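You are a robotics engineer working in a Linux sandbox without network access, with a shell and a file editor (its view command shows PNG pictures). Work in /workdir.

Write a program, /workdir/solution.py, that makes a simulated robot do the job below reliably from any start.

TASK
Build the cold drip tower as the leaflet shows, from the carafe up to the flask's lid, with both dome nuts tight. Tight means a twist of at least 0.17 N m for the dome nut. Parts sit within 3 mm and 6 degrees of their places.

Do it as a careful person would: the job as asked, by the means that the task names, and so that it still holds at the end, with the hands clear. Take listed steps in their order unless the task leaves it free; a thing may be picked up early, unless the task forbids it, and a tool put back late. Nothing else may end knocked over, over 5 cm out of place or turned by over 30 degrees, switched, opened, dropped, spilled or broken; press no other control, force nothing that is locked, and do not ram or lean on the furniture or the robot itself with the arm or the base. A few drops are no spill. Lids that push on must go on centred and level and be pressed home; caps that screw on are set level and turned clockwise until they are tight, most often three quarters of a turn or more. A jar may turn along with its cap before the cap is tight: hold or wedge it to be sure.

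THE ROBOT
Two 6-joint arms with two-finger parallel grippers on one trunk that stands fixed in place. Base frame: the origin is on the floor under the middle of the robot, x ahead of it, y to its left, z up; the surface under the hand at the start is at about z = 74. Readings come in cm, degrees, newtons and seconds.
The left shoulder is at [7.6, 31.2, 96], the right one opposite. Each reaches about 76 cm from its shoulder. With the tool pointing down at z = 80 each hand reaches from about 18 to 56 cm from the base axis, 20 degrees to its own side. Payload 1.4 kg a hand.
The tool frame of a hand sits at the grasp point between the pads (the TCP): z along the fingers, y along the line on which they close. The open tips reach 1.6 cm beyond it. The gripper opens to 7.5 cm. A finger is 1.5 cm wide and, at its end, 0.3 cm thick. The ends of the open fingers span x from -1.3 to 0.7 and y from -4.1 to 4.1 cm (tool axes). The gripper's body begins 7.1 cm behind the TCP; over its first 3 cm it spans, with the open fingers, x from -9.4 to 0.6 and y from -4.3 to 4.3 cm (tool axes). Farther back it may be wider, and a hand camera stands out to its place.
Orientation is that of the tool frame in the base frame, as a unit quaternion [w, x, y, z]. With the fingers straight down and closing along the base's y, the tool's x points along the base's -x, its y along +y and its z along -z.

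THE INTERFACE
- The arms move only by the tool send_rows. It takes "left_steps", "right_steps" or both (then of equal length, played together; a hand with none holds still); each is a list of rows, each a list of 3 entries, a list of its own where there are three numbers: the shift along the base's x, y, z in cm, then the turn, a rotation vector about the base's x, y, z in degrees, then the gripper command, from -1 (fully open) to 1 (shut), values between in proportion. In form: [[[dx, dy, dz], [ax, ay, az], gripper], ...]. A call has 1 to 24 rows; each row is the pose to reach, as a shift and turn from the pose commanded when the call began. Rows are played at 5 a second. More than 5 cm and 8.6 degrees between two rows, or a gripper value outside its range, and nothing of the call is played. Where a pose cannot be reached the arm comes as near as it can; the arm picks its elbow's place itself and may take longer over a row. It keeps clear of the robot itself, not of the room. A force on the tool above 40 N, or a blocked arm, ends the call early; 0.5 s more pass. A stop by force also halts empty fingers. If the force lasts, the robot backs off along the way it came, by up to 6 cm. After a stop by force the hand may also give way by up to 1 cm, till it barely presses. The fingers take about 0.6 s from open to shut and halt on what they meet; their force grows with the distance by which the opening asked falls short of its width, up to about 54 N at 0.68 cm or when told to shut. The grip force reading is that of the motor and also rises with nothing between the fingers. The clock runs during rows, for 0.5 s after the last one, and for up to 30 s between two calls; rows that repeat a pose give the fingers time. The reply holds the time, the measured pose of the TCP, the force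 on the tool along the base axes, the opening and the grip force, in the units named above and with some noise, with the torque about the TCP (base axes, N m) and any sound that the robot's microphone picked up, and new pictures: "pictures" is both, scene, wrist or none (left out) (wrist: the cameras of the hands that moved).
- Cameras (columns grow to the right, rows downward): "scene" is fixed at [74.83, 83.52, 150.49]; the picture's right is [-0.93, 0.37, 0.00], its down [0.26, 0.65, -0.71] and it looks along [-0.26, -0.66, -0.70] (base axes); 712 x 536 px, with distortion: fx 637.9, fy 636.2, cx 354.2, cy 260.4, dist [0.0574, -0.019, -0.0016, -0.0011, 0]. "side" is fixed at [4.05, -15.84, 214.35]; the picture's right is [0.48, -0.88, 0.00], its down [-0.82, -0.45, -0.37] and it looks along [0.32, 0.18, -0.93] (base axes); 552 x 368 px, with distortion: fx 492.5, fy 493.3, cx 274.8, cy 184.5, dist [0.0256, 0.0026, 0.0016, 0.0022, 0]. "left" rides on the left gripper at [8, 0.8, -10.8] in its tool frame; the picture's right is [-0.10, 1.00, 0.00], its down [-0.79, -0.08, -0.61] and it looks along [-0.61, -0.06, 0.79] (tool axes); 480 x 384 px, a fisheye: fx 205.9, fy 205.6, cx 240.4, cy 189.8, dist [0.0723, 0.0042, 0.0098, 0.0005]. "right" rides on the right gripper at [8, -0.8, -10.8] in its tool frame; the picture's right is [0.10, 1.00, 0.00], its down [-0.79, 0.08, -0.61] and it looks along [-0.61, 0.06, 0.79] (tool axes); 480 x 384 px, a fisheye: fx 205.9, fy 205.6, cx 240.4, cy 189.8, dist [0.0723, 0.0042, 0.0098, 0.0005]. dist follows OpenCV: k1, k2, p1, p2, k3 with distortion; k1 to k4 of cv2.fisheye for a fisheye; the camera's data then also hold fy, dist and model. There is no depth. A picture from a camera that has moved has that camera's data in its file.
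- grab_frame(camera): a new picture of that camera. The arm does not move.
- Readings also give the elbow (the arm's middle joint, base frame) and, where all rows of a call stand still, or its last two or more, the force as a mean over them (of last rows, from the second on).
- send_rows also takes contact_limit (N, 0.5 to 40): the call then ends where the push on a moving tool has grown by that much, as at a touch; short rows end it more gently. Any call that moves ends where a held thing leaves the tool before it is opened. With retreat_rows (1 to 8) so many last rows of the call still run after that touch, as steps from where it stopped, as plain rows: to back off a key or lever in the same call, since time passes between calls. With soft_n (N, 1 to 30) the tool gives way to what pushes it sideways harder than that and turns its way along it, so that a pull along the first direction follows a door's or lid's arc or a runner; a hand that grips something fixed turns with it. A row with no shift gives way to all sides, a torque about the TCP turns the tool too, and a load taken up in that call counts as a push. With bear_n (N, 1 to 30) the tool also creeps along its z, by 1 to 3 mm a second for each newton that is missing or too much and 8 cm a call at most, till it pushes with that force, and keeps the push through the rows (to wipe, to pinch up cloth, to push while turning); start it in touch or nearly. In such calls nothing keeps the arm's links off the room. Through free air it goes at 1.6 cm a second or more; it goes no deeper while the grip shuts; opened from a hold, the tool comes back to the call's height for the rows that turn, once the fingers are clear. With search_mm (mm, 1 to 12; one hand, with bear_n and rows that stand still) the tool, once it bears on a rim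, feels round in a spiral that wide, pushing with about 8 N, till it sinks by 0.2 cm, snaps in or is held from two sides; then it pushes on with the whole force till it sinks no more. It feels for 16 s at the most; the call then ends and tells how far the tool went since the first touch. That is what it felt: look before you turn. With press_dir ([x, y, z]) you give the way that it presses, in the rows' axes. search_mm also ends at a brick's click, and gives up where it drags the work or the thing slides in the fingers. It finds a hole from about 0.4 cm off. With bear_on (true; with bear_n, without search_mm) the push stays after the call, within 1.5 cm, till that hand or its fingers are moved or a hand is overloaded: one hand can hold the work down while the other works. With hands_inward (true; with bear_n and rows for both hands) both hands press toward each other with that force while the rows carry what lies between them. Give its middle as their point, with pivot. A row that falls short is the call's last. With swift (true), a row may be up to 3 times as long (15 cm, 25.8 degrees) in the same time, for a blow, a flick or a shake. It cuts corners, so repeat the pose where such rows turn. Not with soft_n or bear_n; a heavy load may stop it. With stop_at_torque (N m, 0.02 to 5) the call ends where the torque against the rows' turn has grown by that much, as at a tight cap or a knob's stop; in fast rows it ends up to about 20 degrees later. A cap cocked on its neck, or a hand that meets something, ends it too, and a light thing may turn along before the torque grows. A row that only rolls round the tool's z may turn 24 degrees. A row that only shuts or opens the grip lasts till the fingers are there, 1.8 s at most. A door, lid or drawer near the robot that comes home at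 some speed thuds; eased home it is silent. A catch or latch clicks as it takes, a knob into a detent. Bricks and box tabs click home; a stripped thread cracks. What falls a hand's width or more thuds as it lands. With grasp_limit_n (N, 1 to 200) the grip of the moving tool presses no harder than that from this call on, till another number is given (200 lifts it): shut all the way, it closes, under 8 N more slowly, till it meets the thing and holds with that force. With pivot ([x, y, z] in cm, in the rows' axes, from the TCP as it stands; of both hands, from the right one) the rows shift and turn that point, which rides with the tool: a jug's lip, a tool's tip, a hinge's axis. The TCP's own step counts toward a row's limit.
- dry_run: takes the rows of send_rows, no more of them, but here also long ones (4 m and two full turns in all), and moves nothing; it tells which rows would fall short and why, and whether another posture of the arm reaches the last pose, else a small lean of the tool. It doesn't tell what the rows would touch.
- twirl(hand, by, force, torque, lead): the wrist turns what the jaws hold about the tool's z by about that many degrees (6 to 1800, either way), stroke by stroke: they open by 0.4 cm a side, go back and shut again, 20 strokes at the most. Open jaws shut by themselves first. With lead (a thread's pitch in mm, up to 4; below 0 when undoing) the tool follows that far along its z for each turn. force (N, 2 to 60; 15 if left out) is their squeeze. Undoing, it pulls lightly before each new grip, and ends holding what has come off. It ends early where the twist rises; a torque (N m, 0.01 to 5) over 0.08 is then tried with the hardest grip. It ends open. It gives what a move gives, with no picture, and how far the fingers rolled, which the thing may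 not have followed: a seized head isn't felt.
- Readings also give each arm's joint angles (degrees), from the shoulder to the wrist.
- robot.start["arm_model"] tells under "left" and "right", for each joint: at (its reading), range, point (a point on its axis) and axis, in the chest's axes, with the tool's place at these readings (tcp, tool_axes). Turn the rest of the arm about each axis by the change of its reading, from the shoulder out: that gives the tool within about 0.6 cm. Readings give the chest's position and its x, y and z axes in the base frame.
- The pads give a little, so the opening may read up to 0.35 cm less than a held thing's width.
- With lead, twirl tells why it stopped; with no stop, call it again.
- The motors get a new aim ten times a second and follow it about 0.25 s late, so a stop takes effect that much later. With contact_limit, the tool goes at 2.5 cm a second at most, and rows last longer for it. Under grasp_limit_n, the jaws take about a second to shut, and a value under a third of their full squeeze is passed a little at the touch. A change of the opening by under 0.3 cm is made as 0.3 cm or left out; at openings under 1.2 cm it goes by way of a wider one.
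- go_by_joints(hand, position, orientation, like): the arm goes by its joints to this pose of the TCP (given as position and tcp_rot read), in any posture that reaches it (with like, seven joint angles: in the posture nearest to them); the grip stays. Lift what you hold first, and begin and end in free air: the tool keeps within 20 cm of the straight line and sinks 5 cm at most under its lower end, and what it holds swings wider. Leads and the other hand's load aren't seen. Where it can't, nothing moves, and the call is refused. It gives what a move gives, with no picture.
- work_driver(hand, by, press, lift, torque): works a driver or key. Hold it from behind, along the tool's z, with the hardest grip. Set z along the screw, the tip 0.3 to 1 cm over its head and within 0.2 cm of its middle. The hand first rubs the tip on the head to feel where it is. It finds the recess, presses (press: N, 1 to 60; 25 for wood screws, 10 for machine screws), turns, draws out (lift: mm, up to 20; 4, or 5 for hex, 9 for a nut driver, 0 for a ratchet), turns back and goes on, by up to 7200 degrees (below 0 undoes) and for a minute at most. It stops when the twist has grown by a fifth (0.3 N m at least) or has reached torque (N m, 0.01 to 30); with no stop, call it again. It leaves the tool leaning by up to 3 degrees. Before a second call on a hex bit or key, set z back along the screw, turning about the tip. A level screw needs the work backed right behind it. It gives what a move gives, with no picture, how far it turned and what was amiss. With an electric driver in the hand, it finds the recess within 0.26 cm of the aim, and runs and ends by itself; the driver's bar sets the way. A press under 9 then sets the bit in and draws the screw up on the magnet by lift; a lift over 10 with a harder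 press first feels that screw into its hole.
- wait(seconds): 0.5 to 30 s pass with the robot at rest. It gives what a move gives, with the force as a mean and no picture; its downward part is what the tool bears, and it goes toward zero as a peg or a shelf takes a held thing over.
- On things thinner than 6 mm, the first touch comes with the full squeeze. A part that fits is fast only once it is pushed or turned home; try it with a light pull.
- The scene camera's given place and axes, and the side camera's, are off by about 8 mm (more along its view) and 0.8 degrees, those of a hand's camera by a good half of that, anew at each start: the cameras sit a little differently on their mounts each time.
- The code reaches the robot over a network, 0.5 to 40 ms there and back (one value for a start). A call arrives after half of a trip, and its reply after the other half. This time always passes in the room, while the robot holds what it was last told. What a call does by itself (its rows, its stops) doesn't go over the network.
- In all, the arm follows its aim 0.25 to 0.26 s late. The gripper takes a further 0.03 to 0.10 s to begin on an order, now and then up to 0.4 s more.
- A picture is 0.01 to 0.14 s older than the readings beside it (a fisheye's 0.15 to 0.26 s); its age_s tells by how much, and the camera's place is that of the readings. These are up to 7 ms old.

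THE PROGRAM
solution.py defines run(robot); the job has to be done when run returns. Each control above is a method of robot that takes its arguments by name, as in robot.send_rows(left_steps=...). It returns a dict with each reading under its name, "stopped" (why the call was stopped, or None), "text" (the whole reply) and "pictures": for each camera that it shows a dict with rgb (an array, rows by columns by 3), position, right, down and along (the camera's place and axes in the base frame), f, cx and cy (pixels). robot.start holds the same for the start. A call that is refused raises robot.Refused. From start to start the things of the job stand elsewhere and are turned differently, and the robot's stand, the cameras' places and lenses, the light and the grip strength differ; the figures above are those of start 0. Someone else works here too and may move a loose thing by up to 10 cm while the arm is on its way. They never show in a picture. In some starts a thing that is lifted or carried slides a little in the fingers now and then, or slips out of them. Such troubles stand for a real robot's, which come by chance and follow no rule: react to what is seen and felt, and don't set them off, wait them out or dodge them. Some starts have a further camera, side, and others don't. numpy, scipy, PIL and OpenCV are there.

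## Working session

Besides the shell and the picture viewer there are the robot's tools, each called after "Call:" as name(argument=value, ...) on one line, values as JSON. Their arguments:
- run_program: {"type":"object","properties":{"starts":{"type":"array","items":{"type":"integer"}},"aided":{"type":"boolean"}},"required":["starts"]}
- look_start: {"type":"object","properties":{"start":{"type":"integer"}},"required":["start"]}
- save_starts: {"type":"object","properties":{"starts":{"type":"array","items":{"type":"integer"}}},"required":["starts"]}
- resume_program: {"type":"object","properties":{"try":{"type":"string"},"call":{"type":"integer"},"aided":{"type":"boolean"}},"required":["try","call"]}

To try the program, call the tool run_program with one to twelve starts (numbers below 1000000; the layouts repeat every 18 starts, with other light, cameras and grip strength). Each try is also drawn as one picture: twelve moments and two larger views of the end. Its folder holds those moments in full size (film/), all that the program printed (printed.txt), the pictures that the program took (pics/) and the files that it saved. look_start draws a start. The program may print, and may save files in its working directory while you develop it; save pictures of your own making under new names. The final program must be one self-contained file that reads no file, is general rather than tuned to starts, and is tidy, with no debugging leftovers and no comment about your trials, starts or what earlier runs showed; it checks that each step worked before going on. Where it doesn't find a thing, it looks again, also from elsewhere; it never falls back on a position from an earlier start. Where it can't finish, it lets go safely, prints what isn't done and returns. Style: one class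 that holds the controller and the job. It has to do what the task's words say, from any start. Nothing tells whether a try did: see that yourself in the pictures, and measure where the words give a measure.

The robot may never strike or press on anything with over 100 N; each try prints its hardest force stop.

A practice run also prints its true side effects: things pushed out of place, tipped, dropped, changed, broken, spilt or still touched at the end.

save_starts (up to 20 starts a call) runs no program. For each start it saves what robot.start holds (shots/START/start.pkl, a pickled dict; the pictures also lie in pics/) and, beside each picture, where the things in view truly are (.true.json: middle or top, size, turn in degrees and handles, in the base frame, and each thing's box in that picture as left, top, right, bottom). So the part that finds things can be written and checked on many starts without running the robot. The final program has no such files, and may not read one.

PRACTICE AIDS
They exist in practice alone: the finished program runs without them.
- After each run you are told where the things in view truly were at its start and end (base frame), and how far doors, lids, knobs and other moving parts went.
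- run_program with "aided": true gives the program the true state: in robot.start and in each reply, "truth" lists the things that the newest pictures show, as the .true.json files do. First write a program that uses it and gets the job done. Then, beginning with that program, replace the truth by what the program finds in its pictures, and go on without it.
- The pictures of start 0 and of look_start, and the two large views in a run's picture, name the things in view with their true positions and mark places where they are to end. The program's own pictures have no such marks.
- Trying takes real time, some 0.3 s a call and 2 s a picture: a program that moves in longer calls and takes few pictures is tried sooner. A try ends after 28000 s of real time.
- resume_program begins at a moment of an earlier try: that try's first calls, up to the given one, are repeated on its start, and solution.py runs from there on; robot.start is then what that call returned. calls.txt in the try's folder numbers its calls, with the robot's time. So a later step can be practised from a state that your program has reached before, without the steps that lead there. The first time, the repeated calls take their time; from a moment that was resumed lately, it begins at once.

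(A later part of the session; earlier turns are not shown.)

```bash
cd /workdir; cat dev/job.py | sed -n 1,520p
```

```text
from geo import *
from arm import *
from shapes import *
from vision import *
from plan import *

# ---------------------------------------------------------------- the job

SAG = 0.2
SLIDE_LEAD = np.array([2, 2, 0, 0, 0, 9])
NUT_TORQUE = 0.17

# Each arm's errors: six joint offsets, a constant twist, and a twist that wanders as the arm moves.
ARM_ERRORS = {'left': slice(0, 18), 'right': slice(18, 36)}
WANDER = np.array([0.14, 0.14, 0.14, 0.45, 0.45, 0.45])
ARM_SPREAD = np.concatenate([[0.5, 0.4, 0.4, 2.2, 1.6, 2.8], [0.25, 0.35, 0.45, 0.7, 0.7, 0.7], WANDER])
CLEAR_SHARE, SURE_SHARE, FOUND_SHARE, ABSENT_SHARE, SLIP_SHARE = 0.8, 0.66, 0.55, 0.42, 0.12
FIND_QUALITY, TRAY_QUALITY = 0.58, 0.48
SLIP = np.diag([0.4, 0.4, 0.4, 6, 6, 4]) ** 2

# The loose parts on each tray; those that look alike are told apart together.
LAID_OUT = {'left': [['flask', 'beaker', 'carafe'], ['dish', 'collar', 'filter'], ['seal'], ['lid']],
            'right': [['shelf', 'shelf'], ['spacer', 'spacer', 'valve', 'nut', 'nut']]}
KIT = LAID_OUT['right'] + LAID_OUT['left']

# Where both hands look from at first: ahead, aside, turned outward, leaned.
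LOOKOUTS = ((33, 23, -12, 22), (26, 26, -5, 10), (36, 28, 10, 30), (38, 18, -20, 35))

# How steeply and from how far a camera looks down on the table, and how high its hand keeps over it.
OVERVIEW = Record(dips=(56, 48, 63, 40, 70), distances=(37, 43, 50, 57), height=18)
CLOSE_UP = Record(dips=(42, 50, 58, 66), distances=(27, 32, 38, 46, 55), height=13)
SIDE_VIEW = Record(dips=(24, 32, 40), distances=(31, 36), height=13)

# Where a hand waits: ahead, aside, up, turned outward, leaned.
RESTS = ((32, 28, 104, 10, 25), (29, 42, 104, 25, 25), (36, 36, 116, 10, 48))


def spread_of(across, height, lean, spin=0.0):
    return np.diag(np.array([across, across, height, lean, lean, spin]) ** 2)


def spread_for(thing, across, height, lean, spin=0.0):
    """The same with the lean and the spin taken about a thing's own axes; a round one's spin is of no account."""
    R = np.eye(6)
    R[3:, 3:] = thing.T[:3, :3]
    return R @ spread_of(across, height, lean, 0 if thing.shape.round else spin) @ R.T


def wandering(side):
    return np.arange(ARM_ERRORS[side].stop - 6, ARM_ERRORS[side].stop)


def both_ways(R):
    return np.kron(np.eye(2), R)


class TowerBuilder:
    """Builds the cold drip tower. A Kalman filter over the arms' errors and the things' poses joins all that the hand
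    cameras see; every move is planned round the things as the filter has them."""

    def __init__(self, robot):
        self.robot = robot
        self.reply = robot.start
        self.random = np.random.default_rng(1)
        self.command = {side: self.reading(side) for side in SIDES}
        self.fingers = {side: -1.0 for side in SIDES}
        self.errors = np.zeros(36)
        self.P = np.diag(np.tile(ARM_SPREAD, 2) ** 2)
        self.mount = {}
        self.cast = {side: np.zeros(2) for side in SIDES}
        self.things, self.trays, self.tower, self.holders, self.refuted, self.touched = [], [], [], [], [], set()
        self.room, self.ridges = ROBOT, ridges_of([], [])
        self.lift, self.spare, self.sounds = 1.0, 1.0, ''

    # ------------------------------------------------------------ what is where

    def reading(self, side):
        w, x, y, z = self.reply[side + '_tcp_rot']
        return pose(Rotation.from_quat([x, y, z, w]).as_matrix(), self.reply[side + '_position'])

    def gap(self, side):
        return float(np.clip(self.reply[side + '_finger_gap'], 0, OPEN))

    def arm_rate(self, side, T):
        """How the filter's errors twist the true tool away from a reading T."""
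        H = np.zeros((6, len(self.P)))
        H[:, ARM_ERRORS[side]] = error_rates(side, T)
        return H

    def tool(self, side):
        T = self.reading(side)
        return twisted(T, self.arm_rate(side, T)[:, :36] @ self.errors)

    def aim(self, side, goal):
        """The reading at which the tool is truly at the goal."""
        T = goal
        for _ in range(2):
            T = twisted(goal, -self.arm_rate(side, T)[:, :36] @ self.errors)
        return T

    def tool_rate(self, side, point):
        T = self.reading(side)
        return lever(point - T[:3, 3]) @ self.arm_rate(side, T)

    def thing_rate(self, thing):
        H = np.zeros((6, len(self.P)))
        H[:, thing.slot] = np.eye(6)
        if thing.holder:
            H = both_ways(self.tool(thing.holder)[:3, :3]) @ H + self.tool_rate(thing.holder, thing.T[:3, 3])
        return H

    def held(self, side):
        return next((thing for thing in self.things if thing.holder == side), None)

    def follow_hands(self):
        for thing in self.things:
            if thing.holder:
                thing.T = self.tool(thing.holder) @ thing.grip

    def admit(self, thing, spread):
        size = len(self.P)
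        thing.slot = slice(size, size + 6)
        self.P = np.pad(self.P, (0, 6))
        self.P[thing.slot, thing.slot] = spread
        (self.trays if thing.name == 'tray' else self.things).append(thing)

    def loosen(self, thing, spread):
        """Allows for a thing having moved by itself."""
        R = both_ways(self.tool(thing.holder)[:3, :3].T if thing.holder else np.eye(3))
        self.P[thing.slot, thing.slot] += R @ spread @ R.T

    def loosen_tower(self, across, spin):
        H = np.zeros((len(self.P), 6))
        for thing in self.tower:
            H[thing.slot] = lever(thing.T[:3, 3] - self.tower[0].T[:3, 3])
        self.P += H @ spread_of(across, 0, 0, spin) @ H.T

    def hand_over(self, thing, side):
        """From now on the thing rides with this hand, or with none."""
        H = self.thing_rate(thing)
        if side:
            H = both_ways(self.tool(side)[:3, :3].T) @ (H - self.tool_rate(side, thing.T[:3, 3]))
        F = np.eye(len(self.P))
        F[thing.slot] = H
        self.P = F @ self.P @ F.T
        thing.holder, thing.grip = side, inverse(self.tool(side)) @ thing.T if side else None

    def correct(self, H, information, evidence):
        PH = self.P @ H.T
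        gain = PH @ np.linalg.inv(np.eye(len(H)) + information @ H @ PH)
        change = gain @ evidence
        self.P -= gain @ information @ PH.T
        self.P = (self.P + self.P.T) / 2
        self.errors += change[:36]
        for thing in self.things + self.trays:
            if thing.holder:
                thing.grip = twisted(thing.grip, change[thing.slot])
            else:
                thing.T = twisted(thing.T, change[thing.slot])
        self.follow_hands()

    def loosen_arm(self, side, spread):
        self.P[wandering(side), wandering(side)] += spread ** 2

    def wander(self, side, before):
        twist = twist_between(before, self.reading(side))
        if norm(twist[:3]) + norm(twist[3:]) / 3 < 0.03:
            return
        keep = np.exp(-norm(twist[:3]) / 20 - norm(twist[3:]) / 60) * np.repeat([0.9, 0.97], 3)
        index = wandering(side)
        self.errors[index] *= keep
        self.P[index] *= keep[:, None]
        self.P[:, index] *= keep
        self.P[index, index] += WANDER ** 2 * (1 - keep ** 2)

    # ------------------------------------------------------------ looking

    def view(self, side):
        reply = self.robot.grab_frame(camera=side)
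        picture = reply['pictures'][side]
        self.sounds += str(reply.get('heard', ''))
        self.mount.setdefault(side, inverse(self.reading(side)) @ camera_pose(picture))
        view = make_view(picture, self.tool(side) @ self.mount[side], self.cast[side])
        view.side = side
        return view

    def hand(self, side):
        return Record(T=self.tool(side), shape=hand_shape(side, round(self.gap(side), 1)))

    def blockers(self, thing):
        return [other for other in self.things if other is not thing] + [self.hand(side) for side in SIDES]

    def squash(self, thing):
        """The rubber seal gets narrower between the fingers."""
        if thing.name != 'seal' or not thing.holder:
            return np.eye(4)
        across = thing.grip[1, :3]
        return pose(np.eye(3) - max(1 - (self.gap(thing.holder) + 0.1) / thing.how.width, 0) * np.outer(across, across))

    def slipped(self, view, thing, window):
        """The best fit of a held thing that may have slid down in the fingers and tipped about the line on which they close."""
        tool = self.tool(thing.holder)
        poses = [raised(about(apply(tool, FINGERTIP), angle * tool[:3, 1]) @ thing.T, -drop)
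                 for angle, drop in itertools.product((0,) if thing.name == 'nut' else (0, 12, -12, 24, -24, -36), (0, 0.5, 1.0))]
        if thing.shape.round:
            above = thing.shape.height - apply(inverse(thing.grip), FINGERTIP)[2]
            poses += [thing.T @ pose(None, -drop * UP) for drop in np.arange(1.75, above, 0.75)]
        if thing.how.inside:
            poses += [thing.T @ pose(yaw(angle)) for angle in (-24, -16, -8, 8, 16, 24)]
            poses += [shifted(thing.T, toward(angle) - 0.5 * UP) for angle in range(0, 360, 60)]
        fits = [fit_thing(view, body(thing.name, T), window, self.blockers(thing), self.squash(thing)) for T in poses]
        return max(filter(None, fits), key=lambda fit: fit.share * fit.count ** 0.15, default=None)

    def sight(self, view, thing, window=None, absent=ABSENT_SHARE, seen_at=None):
        """Fits a thing to a picture and takes in the result. True if it is there, False if not, None if out of sight."""
        if any(within(thing, other) for other in self.things):
            return None
        H = self.thing_rate(thing) - self.tool_rate(view.side, thing.T[:3, 3])
        expected = H @ self.P @ H.T
        leeway = spread_for(thing, 0.12, 0.1, 5 / thing.shape.size, 5 / thing.shape.size)
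        start = thing if seen_at is None else body(thing.name, seen_at)
        result = fit_thing(view, start, expected + leeway if window is None else window, self.blockers(thing), self.squash(thing))
        if thing.holder == view.side and result and result.share < 1 - SLIP_SHARE:
            other = self.slipped(view, thing, expected + SLIP / 3)
            if other and other.share > max(result.share + SLIP_SHARE, SURE_SHARE, result.share * result.count / other.count):
                thing.T, thing.grip = other.T, inverse(self.tool(view.side)) @ other.T
                self.loosen(thing, SLIP)
                H = self.thing_rate(thing) - self.tool_rate(view.side, thing.T[:3, 3])
                expected = H @ self.P @ H.T
                result = fit_thing(view, thing, leeway, self.blockers(thing), self.squash(thing))
        thing.share = result.share if result else 0.0
        if thing.share < FOUND_SHARE:
            return False if result and result.count > 30 and result.share < absent else None
        if thing.holder and result.share < SURE_SHARE and pose_distance(thing.T, result.T) > 0.8:
            return None
        ray = middle_of(thing) - view.eye[:3, 3]
        noise = spread_of(0.001 * norm(ray), 0.001 * norm(ray), 1.5 / thing.shape.size, 1.5 / thing.shape.size)
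        noise[:3, :3] += np.outer(ray, ray) * 0.004 ** 2
        soften = np.linalg.inv(np.eye(6) + result.information @ noise)
        information = soften @ result.information
        evidence = soften @ result.evidence + information @ twist_between(thing.T, start.T)
        gains = [evidence @ S @ np.linalg.solve(np.eye(6) + information @ S, evidence) for S in (expected, expected + 9 * leeway)]
        if window is None and gains[1] - gains[0] > 20:
            if result.share < SURE_SHARE:
                return None
            if among(thing, self.tower[:1]):
                self.loosen_tower(0.2, 1)
                self.loosen_arm(view.side, WANDER)
            else:
                self.loosen(thing, 4 * leeway)
        self.correct(H, information, evidence)
        view.eye = self.tool(view.side) @ self.mount[view.side]
        return True

    def relocate(self, view, landmarks):
        """Catches a hand that has strayed farther than the filter allows for, by the outlines of these things taken together."""
        origin = pose(None, self.tool(view.side)[:3, 3])
        outline = joined([carried(inverse(origin) @ thing.T, seen_outline(view, thing, self.blockers(thing), 4.5)) for thing in landmarks])
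        near = outline and fit(view, origin, np.diag(WANDER ** 2), lambda T: outline)
        if near and near.count > 40 and near.share < CLEAR_SHARE:
            far = fit(view, origin, np.diag((3.5 * WANDER) ** 2), lambda T: outline)
            if far and far.share > max(near.share + 0.1, SURE_SHARE):
                stray = twist_between(far.T, origin)
                self.errors[wandering(view.side)] += stray
                self.loosen_arm(view.side, np.hypot(WANDER, stray / 2))
                self.follow_hands()
                view.eye = self.tool(view.side) @ self.mount[view.side]

    def look(self, side, *things, without=None):
        """Takes a picture, finds the camera's place from the things round it, and notes whether these things are seen."""
        view = self.view(side)

        def prominence(thing):
            ray = middle_of(thing) - view.eye[:3, 3]
            return min(thing.shape.size, 7) / max(norm(ray), 12) * (unit(ray) @ view.eye[:3, 2] > 0.45)

        landmarks = [t for t in self.things if not t.holder and not among(t, (*things, without)) and prominence(t) > 0.09]
        landmarks = sorted(landmarks, key=prominence, reverse=True)[:4]
        self.relocate(view, landmarks)
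        for thing in landmarks:
            seen = self.sight(view, thing)
            thing.doubted = thing.doubted if seen is None else not seen
        view.seen = [self.sight(view, thing) for thing in things]
        return view

    def missing(self, names):
        """Those of these names, each as often as it is listed, for which no thing is known."""
        known = [thing.name for thing in self.things]
        return [name for k, name in enumerate(names) if names[:k + 1].count(name) > known.count(name)]

    def floor_under(self, name, points):
        """The height of the table, the tray or the base on which a thing of this name would stand at these points."""
        heights = np.full(points.shape[:-1], TABLE)
        for thing in self.trays + self.tower[:1] if name not in ('tray', 'base') else []:
            heights = np.where(beyond(thing, points) < 0, TABLE + (TRAY_FLOOR if thing.name == 'tray' else BASE_TOP), heights)
        return heights

    def standing(self, thing, rest, tumbled):
        """Sets a thing down on what lies under it, and gives how well that fixes its pose."""
        if thing.name == 'shelf':
            return spread_of(3, 0.8, 9, 10)
        floor = float(self.floor_under(thing.name, middle_of(thing)))
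        thing.T = pose(turn(swing(thing.T[:3, :3] @ rest[2, :3], UP)) @ thing.T[:3, :3], [*thing.T[:2, 3], floor + rest[2, 3]])
        if not thing.shape.round:
            return spread_of(3, 0.03, 0.1, 10)
        if tumbled or min(abs(beyond(tray, thing.T[:3, 3])) for tray in self.trays) < thing.shape.radius:
            return spread_for(thing, 3, 0.3, 6)
        return spread_of(3, 0.05, 0.4)

    def ground(self, thing):
        """Takes in that a loose thing cannot sink into what it lies on."""
        lowest = min(apply(thing.T, thing.shape.outer.corners), key=lambda corner: corner[2])
        depth = float(self.floor_under(thing.name, lowest)) - lowest[2]
        if 0.1 < depth < 1:
            information = np.diag([0, 0, 1000.0, 0, 0, 0])
            self.correct(self.thing_rate(thing), information, depth * information[2])

    def camera_doubt(self, view, point):
        """How far from standing on the table a thing at this point may seem, for all that is known of the camera's pose."""
        ray, M = point - view.eye[:3, 3], np.diag([0.0, 0, 0, 1, 1, 0])
        M[:3, 2] = ray / min(ray[2], -0.3 * norm(ray))
        H = M @ self.tool_rate(view.side, point)
        return H @ self.P @ H.T

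    def candidates(self, view, name, centre, reach, tumbled):
        """The places round a point of the table where a picture may show a thing of this name, the best first.

        A part that no hand has touched counts as upright unless a fallen one fits the place far better."""
        blockers, size, options = self.blockers(None), SHAPES[name].size, []
        step = 0.55 if size < 8 else 1.0 if name != 'tray' else 1.5
        spread = (0.8, 0.6, 8, 4) if name == 'shelf' else (0.33, 0.3, 5) if tumbled else (0.6 * step, 0.2, 1.5, 4)
        cells = table_cells(centre[:2] - reach, centre[:2] + reach, step)
        cells[:, 2] = self.floor_under(name, cells)
        free = [depth_in(solid.planes, cells + UP) > 0 for solid in self.room]
        if size < 8:
            free += [np.linalg.norm((cells - middle_of(thing))[:, :2], axis=1) > thing.shape.radius
                     for thing in self.things if thing.shape.round]
            free += [cells[:, 0] > known_table(self.trays)[0][0] + 2]
        rests = all_rests(name) if tumbled else upright_rests(name)
        for _, T, rest in scan(view, name, rests, cells[np.all(free, 0)], step, covered(view, blockers)):
            near = spread_for(body(name, T), *spread)
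            window = near + self.camera_doubt(view, T[:3, 3])
            result = fit_thing(view, body(name, T), window, blockers)
            if result is not None and result.share > ABSENT_SHARE:
                result = fit_thing(view, body(name, result.T), window / 2, blockers)
            if result is not None and result.count > 12 + size:
                thing = body(name, result.T)
                quality = result.share * (0.4 + 0.6 * result.tint) * result.count / (result.count + 2) - 0.03 * fallen(thing)
                quality -= 0.008 * tumbled * max(abs(lean_of(thing.T) - lean_of(rest)) - 8, 0)
                quality -= 0.1 * any(name == other.name and alike(thing, other) for other in self.refuted)
                if not any(overlap(thing, other) for other in self.things):
                    options.append(Record(thing=thing, quality=quality, extent=result.extent, rest=rest, window=near / 4))
        upright = [a for a in options if not fallen(a.thing) and name not in self.touched and a.quality > FIND_QUALITY]
        options = [b for b in options
                   if not (fallen(b.thing) and any(overlap(a.thing, b.thing) and a.quality > b.quality - 0.15 for a in upright))]
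        return sorted(options, key=lambda option: -option.quality)

    def find(self, view, names, centre, reach, least=FIND_QUALITY, tumbled=False):
        """Searches a picture for things of these names, and admits the set of them that explains it best."""
        options = {name: [option for option in self.candidates(view, name, centre, reach, tumbled) if option.quality > least]
                   for name in set(names)}
        eye = view.eye
        clashes = {(id(a), id(b)) for a, b in itertools.product(sum(options.values(), []), repeat=2)
                   if overlap(a.thing, b.thing) or hidden(eye[:3, 3], middle_of(a.thing)[None], [b.thing])[0]}

        def worth(chosen):
            return sum((option.quality - least) * option.extent ** 0.4 for option in chosen)

        choices = [[]]
        for name in names:
            choices += [chosen + [a] for chosen in choices for a in options[name]
                        if not any({(id(a), id(b)), (id(b), id(a))} & clashes for b in chosen)]
            choices = sorted(choices, key=worth)[-2000:]
        for option in choices[-1]:
            thing = option.thing
            thing.T = seen_at = view.eye @ inverse(eye) @ thing.T
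            self.admit(thing, self.standing(thing, option.rest, tumbled))
            if not self.sight(view, thing, option.window, seen_at=seen_at):
                self.forget(thing)
            thing.doubted = tumbled or option.quality < SURE_SHARE and thing.shape.size < 15

    def take_stock(self, view, centre, reach, groups, **options):
        """Forgets the loose parts that a picture shows to have left their places, and searches it for all that are missing.

        Where one of several that look alike is missing, those of the others that are not beyond doubt are told apart anew."""
        unsure = []
        for thing in [thing for thing in self.things if not thing.holder and not among(thing, self.tower)]:
            seen = self.sight(view, thing, absent=FOUND_SHARE) if norm(thing.T[:2, 3] - centre[:2]) < reach else None
            unsure += [thing] * bool(seen and (thing.doubted or thing.share < CLEAR_SHARE or not self.holders))
            if seen is False:
                self.forget(thing)
        for group in filter(self.missing, groups):
            for thing in unsure:
                if thing.name in group and len(set(group)) > 1 and np.abs(thing.T[:2, 3] - centre[:2]).max() < reach - 3:
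                    self.forget(thing)
            self.find(view, self.missing(group), centre, reach, **options)

    def forget(self, thing):
        self.things, self.trays = ([other for other in kept if other is not thing] for kept in (self.things, self.trays))

    # ------------------------------------------------------------ moving

    def take(self, reply):
        before = {side: self.reading(side) for side in SIDES}
        self.reply = {**self.reply, **reply}
        self.sounds += str(reply.get('heard', ''))
        for side in SIDES:
            self.wander(side, before[side])
        self.follow_hands()

    def lag(self, side):
        return twist_between(self.reading(side), self.command[side])

    def play(self, paths, **options):
        """Sends each hand along its commanded poses. Tells why it was cut short, if it was."""
        count = max(map(len, paths.values()))
        for first in range(0, count, 24):
            rows, lags = {}, {side: self.lag(side) for side in paths}
            for side, path in paths.items():
                chunk = (path + path[-1:] * count)[first:min(first + 24, count)]
                twists = [twist_between(self.command[side], T).tolist() for T in chunk]
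                rows[side + '_steps'] = [[twist[:3], twist[3:], self.fingers[side]] for twist in twists]
                self.command[side] = chunk[-1]
            reply = self.robot.send_rows(**rows, **options)
            self.take(reply)
            cut = reply['stopped'] or next((key for key in reply if 'out of reach' in key), None)
            self.spare = np.clip(self.spare + (1 if cut and not reply['stopped'] else -0.2), 1, 4)
            if cut:
                for side in paths:
                    self.command[side] = twisted(self.reading(side), lags[side] * (not reply['stopped']))
                return cut
        return None

    def drive(self, paths, **options):
        cut = self.play(paths, **options)
        if cut:
            raise RuntimeError(cut)

    def follow(self, side, rows):
        """Takes a hand along these commanded poses, as nearly as its joints allow, and comes to rest."""
        rows = steps_through([self.command[side]] + [reachable(side, T, self.spare) for T in rows], 4.9, 8.5)
        self.drive({side: rows + rows[-1:]})

    def glide(self, side, goals, strides):
        """Moves through true poses of the tool in straight legs."""
        self.follow(side, eased_steps([self.command[side]] + [self.aim(side, T) for T in goals], strides))

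    def approach(self, side, goal, lead=None, stride=0.8):
        """Goes to a true pose nearby. The command keeps its present lead over the soft joints, or takes this one."""
        target = twisted(self.aim(side, goal), self.lag(side) if lead is None else lead)
        self.follow(side, steps_between(self.command[side], target, stride, 3))

    def settle(self, side, goal, across, height):
        for _ in range(3):
            miss = twist_between(self.tool(side), goal)
            if norm(miss[:2]) > across or abs(miss[2]) > height or norm(miss[3:]) > 1.5:
                self.approach(side, goal)

    def wiggle(self, side, goal, lead, push, radius):
        """Bears down at a pose with this force and circles round it."""
        centre = twisted(self.aim(side, goal), lead + give(side, goal, -push * UP))
        swell = radius * np.array([0, 0.6, 1, 1, 1, 1, 1, 1, 0.8, 0.6, 0.3, 0])
        circle = [shifted(centre, r * toward(70 * k)) for k, r in enumerate(swell)]
        self.follow(side, steps_between(self.command[side], centre, 0.5, 3) + circle)

    def set_fingers(self, side, gap, **options):
        self.fingers[side] = float(np.clip(1 - 2 * gap / OPEN, -1, 1))
        self.play({side: [self.command[side]]}, **options)

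    def scene(self, *balls):
        errors = {side: self.errors[ARM_ERRORS[side]] for side in SIDES}
        return Record(balls=np.vstack([self.ridges, *balls]), room=self.room, table=known_table(self.trays), errors=errors)

    def obstacles(self, side, *ignored):
        """All that this hand must keep off; without a side, the arms are left out."""
        balls = balls_of([t for t in self.things if not among(t, ignored) and not (side and t.holder == side)])
        return self.scene(balls, *[arm_balls(other, self.tool(other), self.gap(other)) for other in SIDES if side and other != side])

    def go(self, side, goal, gap, needed, stop_outside=False):
        """Takes the hand, and what it holds, to a pose by a route with this much room, if there is one; an empty hand takes
        this gap on the way. Into and out of narrow places it goes straight and slowly; it may stop before the last of them."""
        scene, load = self.obstacles(side), self.held(side)
        gaps = {self.gap(side), self.gap(side) if gap is None else gap}

        def room_at(T, widths=gaps):
            found = [clearances(side, T, width, scene, load) for width in widths]
            return min(room.min() for room, _ in found), found[0][1]

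        def inset_at(T):
            return inset((T @ load.grip)[:3, 3], scene.table) if load else np.inf

        start = self.tool(side)
        first, last = way_out(start, lambda T: room_at(T, [self.gap(side)]), needed), way_out(goal, room_at, needed)
        route = find_route(first, last, room_at, needed, self.random, inset_at)
        if route is None:
            return False
        legs = [(T, 2.2 if needed < ROUTE_GAP else 3.6 if load else 4.8) for T in route]
        legs += [(goal, 2.2)] * (pose_distance(last, goal) > 0 and not stop_outside)
        if pose_distance(start, first) > 0 and gap is not None:
            self.glide(side, [first], 2.2)
        elif pose_distance(start, first) > 0:
            legs.insert(0, (first, 2.2))
        if gap is not None:
            self.fingers[side] = 1 - 2 * gap / OPEN
        self.glide(side, *zip(*legs))
        return True

    def travel(self, side, goal, gap=None, stop_outside=False):
        """Goes to a pose with right of way: where no roomy route leads there, the other hand withdraws."""
        if not self.go(side, goal, gap, ROUTE_GAP, stop_outside):
            self.rest(OTHER[side], self.scene(arm_balls(side, goal, OPEN), self.obstacles(OTHER[side]).balls))
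            if not any(self.go(side, goal, gap, needed, stop_outside) for needed in (ROUTE_GAP, TIGHT_GAP)):
                raise RuntimeError(f'the {side} hand finds no free way')

    def rest(self, side, scene):
        """Takes a hand back to its own side, well away from what is in the scene."""
        places = [pose(tool_axes(azimuth * OUTWARD[side], tilt), [x, y * OUTWARD[side], z]) for x, y, z, azimuth, tilt in RESTS]
        places.sort(key=lambda T: -min(clearances(side, T, self.gap(side), scene)[0].min(), 2 * ROUTE_GAP))
        if not any(self.go(side, T, None, needed) for T, needed in itertools.product(places[:2], (ROUTE_GAP, TIGHT_GAP))):
            raise RuntimeError(f'the {side} hand finds no way back')
```

```bash
cd /workdir; cat dev/job.py | sed -n 521,900p
```

```text
    def clear_of(self, side, T, scene):
        gaps, margin = clearances(side, T, self.gap(side), scene)
        return gaps.min() > ROUTE_GAP and margin > 2 * MARGIN_NEEDED

    def make_way(self, side, poses):
        """Takes the other hand out of the way of these poses."""
        scene = self.scene(*[arm_balls(side, T, OPEN) for T in poses])
        if clearances(OTHER[side], self.tool(OTHER[side]), self.gap(OTHER[side]), scene)[0].min() < ROUTE_GAP:
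            self.rest(OTHER[side], scene)

    def viewpoint(self, side, spot, swerve, dip, distance, aside=0):
        """The pose from which a camera sees a spot past its fingers, looking so far round from the arm's line and down."""
        bearing = heading(spot - SHOULDERS[side]) + swerve
        axes = tool_axes(bearing + aside, 73 - 0.93 * dip)
        eye = spot - distance * unit(toward(bearing) - np.tan(np.radians(dip)) * UP)
        return pose(axes, eye - axes @ self.mount[side][:3, 3])

    def survey_from(self, side, spot, swerve, how=OVERVIEW, thing=None):
        """Looks down on a part of the table, or a thing there, from above all that may stand there and past the robot's stand."""
        side = OTHER[side] if self.held(side) else side
        scene, others = self.obstacles(None), [other for other in self.things if thing and other is not thing]
        ways = itertools.product((0, 15, -15, 30, -30), how.dips, how.distances)
        poses = [self.viewpoint(side, spot, swerve + more, dip, distance) for more, dip, distance in ways]
        for T in sorted(poses, key=lambda T: hidden(apply(T, self.mount[side][:3, 3]), spot[None], others)[0]):
            if T[2, 3] > TABLE + how.height and (T @ self.mount[side])[0, 3] > STAND_FRONT - 2.5 and self.clear_of(side, T, scene):
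                self.make_way(side, [T])
                self.travel(side, T, OPEN)
                return self.look(side, without=thing)
        return None

    def search(self, spot, view=None):
        """Looks for the missing parts, upright or fallen: round this spot first, then all over the table, and from more than one side."""
        if view:
            self.take_stock(view, spot, 16, KIT, tumbled=True)
        spots = [spot] + [thing.T[:3, 3] for thing in self.trays + self.tower[:1]]
        for (swerve, leniency), spot in itertools.product(((0, 0), (35, 0.07), (-35, 0.11)), spots):
            if not self.missing(sum(KIT, [])):
                return
            view = self.survey_from(nearer_side(spot), np.append(spot[:2], TABLE), swerve)
            if view:
                self.take_stock(view, spot, 28, KIT, least=FIND_QUALITY - leniency, tumbled=True)
        if self.missing(sum(KIT, [])):
            raise RuntimeError('cannot find: ' + ', '.join(self.missing(sum(KIT, []))))

    def watch(self, side, poses, spot, radius):
        """Posts the other hand where its camera sees a spot from the side, while this one works at these poses."""
        watcher, worker = OTHER[side], Record(T=poses[0], shape=hand_shape(side, round(self.gap(side), 1)))
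        fixed = [thing for thing in self.things if not thing.holder]
        scene = self.scene(balls_of(fixed), *[arm_balls(side, T, OPEN) for T in poses + [self.tool(side)]])
        first = unit(spot - apply(poses[0], self.mount[side][:3, 3]))

        def merit(T):
            eye = apply(T, self.mount[watcher][:3, 3])
            ray = unit(spot - eye)
            return norm(np.cross(ray, first)) * 22 / max(norm(spot - eye), 22) * (0.7 + 0.3 * min(-ray[2] / 0.3, 1))

        def openness(T):
            camera = T @ self.mount[watcher]
            across = unit(np.cross(spot - camera[:3, 3], UP))
            points = np.array([spot + radius * a * across + b * UP for a in (-1.1, 1.1) for b in (-0.5, 0.5, 1.5)])
            own = Record(T=T, shape=hand_shape(watcher, round(self.gap(watcher), 1)))
            framed = unit(points - camera[:3, 3]) @ camera[:3, 2] > 0.72
            return 0.2 + 0.8 * np.mean(framed & ~hidden(camera[:3, 3], points, fixed + [worker, own]))

        here = self.tool(watcher)
        posts = [(1.3 * merit(here) * openness(here), here) if self.clear_of(watcher, here, scene) else (0, None)]
        candidates = [self.viewpoint(watcher, spot, *how)
                      for how in itertools.product(range(-75, 76, 15), (8, 20, 32), (21, 25, 30, 36), (-25, 0, 25))]
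        for value, T in sorted(((merit(T), T) for T in candidates), key=lambda pair: -pair[0]):
            if value > max(worth for worth, _ in posts) and self.clear_of(watcher, T, scene):
                posts.append((value * openness(T), T))
        for _, T in sorted(posts, key=lambda pair: -pair[0])[:3]:
            if T is here or T is not None and self.go(watcher, T, None, ROUTE_GAP):
                return
        self.make_way(side, poses)

    # ------------------------------------------------------------ picking up

    def close_on(self, side, thing, how, grasp):
        """Comes down on a thing from the standoff, by what the camera shows, and takes it."""
        self.loosen(thing, spread_for(thing, 0.15, 0, 0, 1))
        thing.doubted = True
        if not self.look(side, thing).seen[0]:
            raise RuntimeError(f'the {thing.name} is not where it was')
        self.settle(side, standoff(thing, thing.T @ grasp), 0.3, 0.3 if thing.holder else 1.0)
        self.approach(side, 0.8 * thing.T @ grasp + 0.2 * standoff(thing, thing.T @ grasp), stride=1.2)
        if self.look(side, thing).seen[0] is False:
            raise RuntimeError(f'the {thing.name} has moved')
        self.settle(side, thing.T @ grasp, 0.15, 0.12)
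        self.touched.add(thing.name)
        self.set_fingers(side, how.width + 1.5 if how.inside else 0, grasp_limit_n=how.squeeze)
        if how is HANDLING['shelf'] and self.gap(side) > DEEP_GAP:
            self.set_fingers(side, how.opened)
            self.approach(side, shifted(self.tool(side), -0.35 * thing.T[:3, 2]))
            self.set_fingers(side, how.width + 1.5)
        self.drive({side: [self.command[side]] * 2})
        if abs(self.gap(side) - how.width) > (1.4 if thing.name == 'seal' else 0.8):
            self.set_fingers(side, how.opened)
            raise RuntimeError(f'the fingers missed the {thing.name}')
        thing.how, thing.width = how, self.gap(side)
        self.hand_over(thing, side)
        self.loosen(thing, spread_for(thing, 0.2, 0.15, 2.5) if thing.shape.round else spread_for(thing, 0.3, 0.25, 5, 3))

    def pick(self, plan):
        side, thing, how, grasp = plan.side, plan.thing, plan.how, plan.grasp
        self.make_way(side, [thing.T @ grasp, raised(thing.T @ grasp, 8)])
        self.travel(side, standoff(thing, thing.T @ grasp), how.opened)
        self.close_on(side, thing, how, grasp)
        thing.lay, thing.passes = thing.T, 0
        self.glide(side, [raised(self.tool(side), 4.5)], 1.5)
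        seen = self.look(side, thing).seen[0]
        risen = thing.T[2, 3] - thing.lay[2, 3] if thing.shape.round and not how.depth else 4.5
        if seen is False or seen is None and not thing.shape.round or risen < 2.5 or not self.holding(side):
            self.glide(side, [raised(self.tool(side), np.clip(0.2 - risen, -4.3, 0))], 1.5)
            self.let_go(side, thing)
            raise RuntimeError(f'the {thing.name} is not in the hand as it should be')
        thing.doubted = False

    def pass_over(self, thing, meeting):
        """Holds a part up to the other hand, which takes it in the way that its step calls for."""
        giver, taker, held, how = thing.holder, OTHER[thing.holder], thing.how, HANDLING[thing.name]
        thing.passes += 1
        self.make_way(giver, [meeting.place @ inverse(thing.grip)])
        self.travel(giver, meeting.place @ inverse(thing.grip))
        waiting = parting(standoff(thing, thing.T @ meeting.grasp))
        if not any(self.go(taker, waiting, how.opened, needed) for needed in (ROUTE_GAP, TIGHT_GAP)):
            raise RuntimeError(f'the {taker} hand finds no way to the {thing.name}')
        for side in SIDES:
            self.loosen_arm(side, 3 * WANDER)
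        try:
            self.inspect(giver, thing)
            self.glide(taker, [standoff(thing, thing.T @ meeting.grasp)], 1.5)
            self.close_on(taker, thing, how, meeting.grasp)
        finally:
            if thing.holder == giver and pose_distance(self.tool(taker), thing.T @ meeting.grasp) < 9:
                above = standoff(thing, thing.T @ meeting.grasp)
                self.glide(taker, [above, parting(above)], 1.5)
        self.open_fingers(giver, held.released)
        self.glide(giver, [parting(self.tool(giver))], 1.5)
        thing.doubted, thing.passes = self.look(taker, thing).seen[0] is False, 0

    def holding(self, side):
        """Whether the fingers still stand as they did on what they took."""
        thing = self.held(side)
        if thing.how.inside:
            return self.gap(side) < thing.how.width + 1.1
        return abs(self.gap(side) - thing.width) < (1.0 if thing.name == 'seal' else 0.6)

    def spares(self, name):
        return [thing for thing in self.things if thing.name == name and not thing.holder and not among(thing, self.tower)]

    def spots(self, thing):
        return spots_for(thing, [other for other in self.things if other is not thing], self.trays, self.holders)

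    def plan_roundabout(self, thing, options, sides, step, to_beat):
        """The better of setting a part down on the way and of passing it to the other hand, if either beats this comfort."""
        scene = self.obstacles(None, thing)
        plans = [plan_relay(options, self.spots(thing), sides, step, scene)]
        cornered = max(plans[0].worst, to_beat) < 0.3 and thing.shape.round
        awkward = [option for option in options if option.how.depth or option.how is SHELF_END or cornered]
        if awkward and (plans[0].worst < 0.7 or awkward[0].how.depth) and not (thing.holder and thing.passes > 1):
            plans.append(plan_pass(awkward[:16], sides, step, scene))
        best = max(plans, key=lambda plan: plan.worst + 0.3 * (plan is not plans[0] and thing.shape.round))
        return best if best.worst > max(to_beat, 0) else None

    def plan_from_table(self, step):
        """The best way to take a part for this step: straight to its place, or else in a roundabout way."""
        spare = [(thing, self.obstacles(None, thing)) for thing in self.spares(step.name)]
        sides = sides_for(step, spare[0][1])
        plan = max((plan_transfer(grasps_on(thing, [HANDLING[step.name]] * (not fallen(thing)), sides, scene), step, scene)
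                    for thing, scene in spare), key=lambda plan: plan.score)
        for cramped, (thing, scene) in itertools.product((False, True), spare):
            if plan.worst < (0.1 if cramped else 0.7):
                options = grasps_on(thing, makeshifts(thing, cramped), SIDES, self.obstacles(None) if fallen(thing) else scene)
                plan = self.plan_roundabout(thing, options, sides, step, plan.worst + 0.15) or plan
        return plan

    def plan_from_hand(self, thing, step):
        """The same for a part that is held, as it now sits in the fingers."""
        side, scene = thing.holder, self.obstacles(None, thing)
        sides, proper = sides_for(step, scene), thing.how is HANDLING[step.name]
        shaky = thing.how.depth or thing.name == 'shelf' and self.gap(side) > DEEP_GAP + 0.25
        option = Record(thing=thing, how=thing.how, side=side, grasp=inverse(thing.grip), picking=3.0, dislike=0.0)
        plan = plan_transfer([option] * (side in sides), step, scene)
        if shaky or plan.worst < (0.2 if proper else 0.7):
            plan = self.plan_roundabout(thing, [option], sides, step, 0 if shaky else plan.worst + 0.15) or plan
        return plan

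    def rake(self):
        """Draws a shelf that lies too far off onto the ribs. False if there is none that can be drawn."""
        for shelf in self.spares('shelf'):
            rake = plan_rake(shelf, self.trays[1], self.obstacles(None, shelf))
            if rake:
                grasp = inverse(shelf.T) @ rake.T
                self.make_way(rake.side, [rake.T, shifted(rake.T, rake.pull)])
                self.travel(rake.side, raised(rake.T, 3.5), 0)
                shelf.doubted = True
                if self.look(rake.side, shelf).seen[0]:
                    self.settle(rake.side, shelf.T @ grasp, 0.4, 0.2)
                    self.approach(rake.side, shifted(shelf.T @ grasp, rake.pull), stride=0.6)
                    self.glide(rake.side, [shifted(self.tool(rake.side), 3.5 * UP - unit(rake.pull))], 1.5)
                    shelf.T = shifted(shelf.T, rake.pull - unit(rake.pull))
                self.find_again(shelf)
                return True
        return False

    def fetch(self, step):
        """Gets the part for a step into a hand that can finish the step, and gives it."""
        for _ in range(9):
            for thing in self.spares(step.name):
                self.ground(thing)
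            thing = self.held('left') or self.held('right')
            if thing:
                self.draw_out(thing, step)
            plan = self.plan_from_hand(thing, step) if thing else self.plan_from_table(step)
            if plan.worst < 0.35 and not thing and step.name == 'shelf' and self.rake():
                continue
            if plan.worst <= 0 and not thing:
                break
            if plan.worst <= 0:
                self.put_down(thing)
            elif not thing:
                self.pick(plan)
            elif plan.aside:
                self.stand(thing, plan.aside)
            elif plan.meeting:
                self.pass_over(thing, plan.meeting)
            else:
                return thing
        for thing in self.spares(step.name):
            thing.doubted = True
        raise RuntimeError(f'no hand can take the {step.name} to its place')

    def bring(self, thing, step):
        """Carries a held part to above the place of a step. Gives the tool's poses from there down to the place and away."""
        side = thing.holder
        score, T = seat_pose(side, thing, thing.how, thing.grip, step, self.obstacles(None, thing))
        if score < 0:
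            raise RuntimeError(f'the {thing.name} cannot be brought to its place')
        poses = [hovering(step, T, height) for height in (step.entry, step.entry + 3, 0)] + leaving(thing, thing.how, T)
        self.make_way(side, poses)
        self.travel(side, hovering(step, T, step.entry + 2), stop_outside=True)
        return poses

    def put_down(self, thing):
        """Gets rid of a held part that can't be brought to its place: upright on the handiest spot, or else as and where it lay."""
        side, scene = thing.holder, self.obstacles(None, thing)
        steps = steps_aside(thing.name, self.spots(thing)[:30], (0, 12, -12, 24, -24))
        scores = [min(seat_pose(side, thing, thing.how, thing.grip, step, scene)[0], 1) for step in steps]
        if max(scores, default=-1) >= 0:
            return self.stand(thing, steps[np.argmax(scores)])
        self.make_way(side, [thing.lay @ inverse(thing.grip)])
        self.travel(side, raised(thing.lay @ inverse(thing.grip), 4.5))
        self.look(side, thing)
        self.approach(side, thing.lay @ inverse(thing.grip), stride=0.6)
        self.let_go(side, thing)
        self.forget(thing)
        self.refuted.append(thing)
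        raise RuntimeError(f'the {thing.name} has to be taken in another way')

    def stand(self, thing, step):
        """Stands a held part on a free spot."""
        side = thing.holder
        self.bring(thing, step)
        for height in (3.5, 1.0, 0.4, -0.15):
            self.look(side, thing)
            self.check_grip(side, thing, step)
            self.approach(side, self.above(thing, step, height), stride=0.5 if height < 1 else 1.0)
        self.let_go(side, thing)
        thing.T = twisted(thing.T, self.misfit(thing, step.support.T))
        self.loosen(thing, spread_for(thing, 0.5, 0.2, 3, 4))
        thing.doubted = not self.look(side, thing).seen[0]

    # ------------------------------------------------------------ putting in place

    def misfit(self, thing, place):
        """The twist, about the thing's origin, that takes it to a place."""
        twist = twist_between(thing.T, place)
        twist[3:] = swing(thing.T[:3, 2], place[:3, 2])
        if not thing.shape.round:
            twist[5] = wrap(heading(place[:3, 0]) - heading(thing.T[:3, 0]), 180)
        return twist

    def height(self, thing, step):
        return thing.T[2, 3] - place_of(step)[2, 3]

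    def above(self, thing, step, height):
        """The tool's pose that has a held thing so high over its place."""
        return hovering(step, twisted(thing.T, self.misfit(thing, place_of(step))) @ inverse(thing.grip), height)

    def check_grip(self, side, thing, step):
        """Makes sure that a thing is still held, and in a way in which it can be put in its place."""
        if not self.holding(side):
            raise RuntimeError(f'the {thing.name} has left the fingers')
        stations = [(self.above(thing, step, height), self.gap(side)) for height in (step.entry + 2, step.entry, step.short)]
        if ease(side, stations, self.obstacles(None, thing)) < -0.3 or norm(twist_between(self.tool(side), stations[0][0])[3:]) > 16:
            raise RuntimeError(f'the {thing.name} has turned in the fingers')

    def inspect(self, side, thing, *supports):
        """Looks at a thing, and at what it goes on, with both cameras."""
        if thing.holder and not self.holding(side):
            raise RuntimeError(f'the {thing.name} has left the fingers')
        seen = list(zip(*(self.look(camera, *supports, thing).seen for camera in (side, OTHER[side]))))
        for one, results in zip((*supports, thing), seen):
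            if False in results and True not in results:
                one.doubted = True
                raise RuntimeError(f'the {one.name} is not to be seen where it should be')

    def seat(self, side, thing, step):
        poses = self.bring(thing, step)
        self.watch(side, poses, place_of(step)[:3, 3] + step.entry * UP, thing.shape.radius if thing.shape.round else 7)
        self.loosen(thing, spread_for(thing, 0.15, 0.15, 2, 1.5))
        self.inspect(side, thing, step.support)
        for _ in range(3):
            self.line_up(side, thing, step)
            lead = self.lag(side)
            if self.sink(side, thing, step, lead):
                if thing.how.press:
                    self.press(side, self.tool(side), thing.how.press, lead)
                return self.approach(side, self.tool(side), lead)
        raise RuntimeError(f'the {thing.name} does not go in')

    def draw_out(self, thing, step):
        """Lifts a held part straight out of the seat, or off the rods, if it is in or on them."""
        *aside, depth = self.misfit(thing, place_of(step))[:3]
        if norm(aside) < 2 and -1 < -depth < step.entry + 0.5:
            self.glide(thing.holder, [raised(self.tool(thing.holder), step.entry + 2 + depth)], 1.5)

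    def line_up(self, side, thing, step):
        """Comes down on the mouth of the seat in short legs, each of which makes up for what the cameras show."""
        self.draw_out(thing, step)
        self.check_grip(side, thing, step)
        self.glide(side, [self.above(thing, step, step.entry + height) for height in (2.2, 1.5)], 2.2)
        self.inspect(side, thing, step.support)
        for height in (0.7, 0.5, 0.4, 0.35):
            self.check_grip(side, thing, step)
            self.approach(side, self.above(thing, step, step.entry + height))
            self.inspect(side, thing, step.support)
            miss = twist_between(thing.T, self.above(thing, step, step.entry + height) @ thing.grip)
            if norm(miss[:2]) < 0.1 and norm(miss[3:]) < 1.5 and height - miss[2] < 0.9:
                break

    def sink(self, side, thing, step, lead):
        """Lets a thing down into its seat, and once within it toward the tower's axis. False if it sticks on the way."""
        height, stalls = self.height(thing, step), 0
        while stalls < 3:
            if stalls:
                self.wiggle(side, self.above(thing, step, height), lead, 1.5 + 1.5 * stalls, 0.1 + 0.15 * stalls)
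            else:
                entered = height < step.entry - 0.3
                goal = max(height - 4 if entered else step.entry - 0.7, step.short - 0.7, -0.3)
                play = (tower_at(self.tower[0].T, len(self.tower) + 1)[-1].T - place_of(step))[:3, 3] * [1, 1, 0]
                self.approach(side, shifted(self.above(thing, step, goal), entered * np.clip(play, -0.15, 0.15)), lead, 0.5)
            self.loosen(thing, spread_of(0.08, 0.1, 1.5))
            self.inspect(side, thing, step.support)
            before, height = height, self.height(thing, step)
            if height < step.short + 0.15 or stalls and height < step.short + np.clip(0.4 * (step.entry - step.short), 0.25, 0.6):
                return True
            stalls = 0 if before - height > 0.3 else stalls + 1
        return False

    def press(self, side, T, force, lead):
        """Bears down at a true pose with this force, or with what the joints' range allows, and eases off again."""
        ramp = [twisted(leaning_on(side, self.aim(side, T), -newtons * UP), lead * [1, 1, 0, 1, 1, 1])
                for newtons in np.linspace(0, force, 2 + int(force / 2))]
        ramp = list(itertools.takewhile(lambda A: posture(side, A) and posture(side, A).margin > 1, ramp))
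        self.play({side: steps_through([self.command[side]] + ramp + ramp[-1:] * 3 + ramp[::-2], 2.0, 4)})

    def press_home(self, side, seal, step):
        """Presses the seal home with the fingertips: first across its middle, then on the side that stays high."""
        force = 13.0
        for _ in range(8):
            before, slope = self.height(seal, step), (step.support.T[:3, 2] - seal.T[:3, 2]) * [1, 1, 0]
            lean = np.degrees(norm(slope))
            if before < 0.2 and lean < 3.5:
                return
            offset, gap = (1.7 * unit(slope), 0.0) if lean > 4 or lean > 2 and before < 0.6 else (np.zeros(3), 3.0)
            point = apply(seal.T, seal.shape.height * UP + offset @ seal.T[:3, :3])
            comfort, T = pressing_pose(side, point, gap, force, self.obstacles(None, seal))
```

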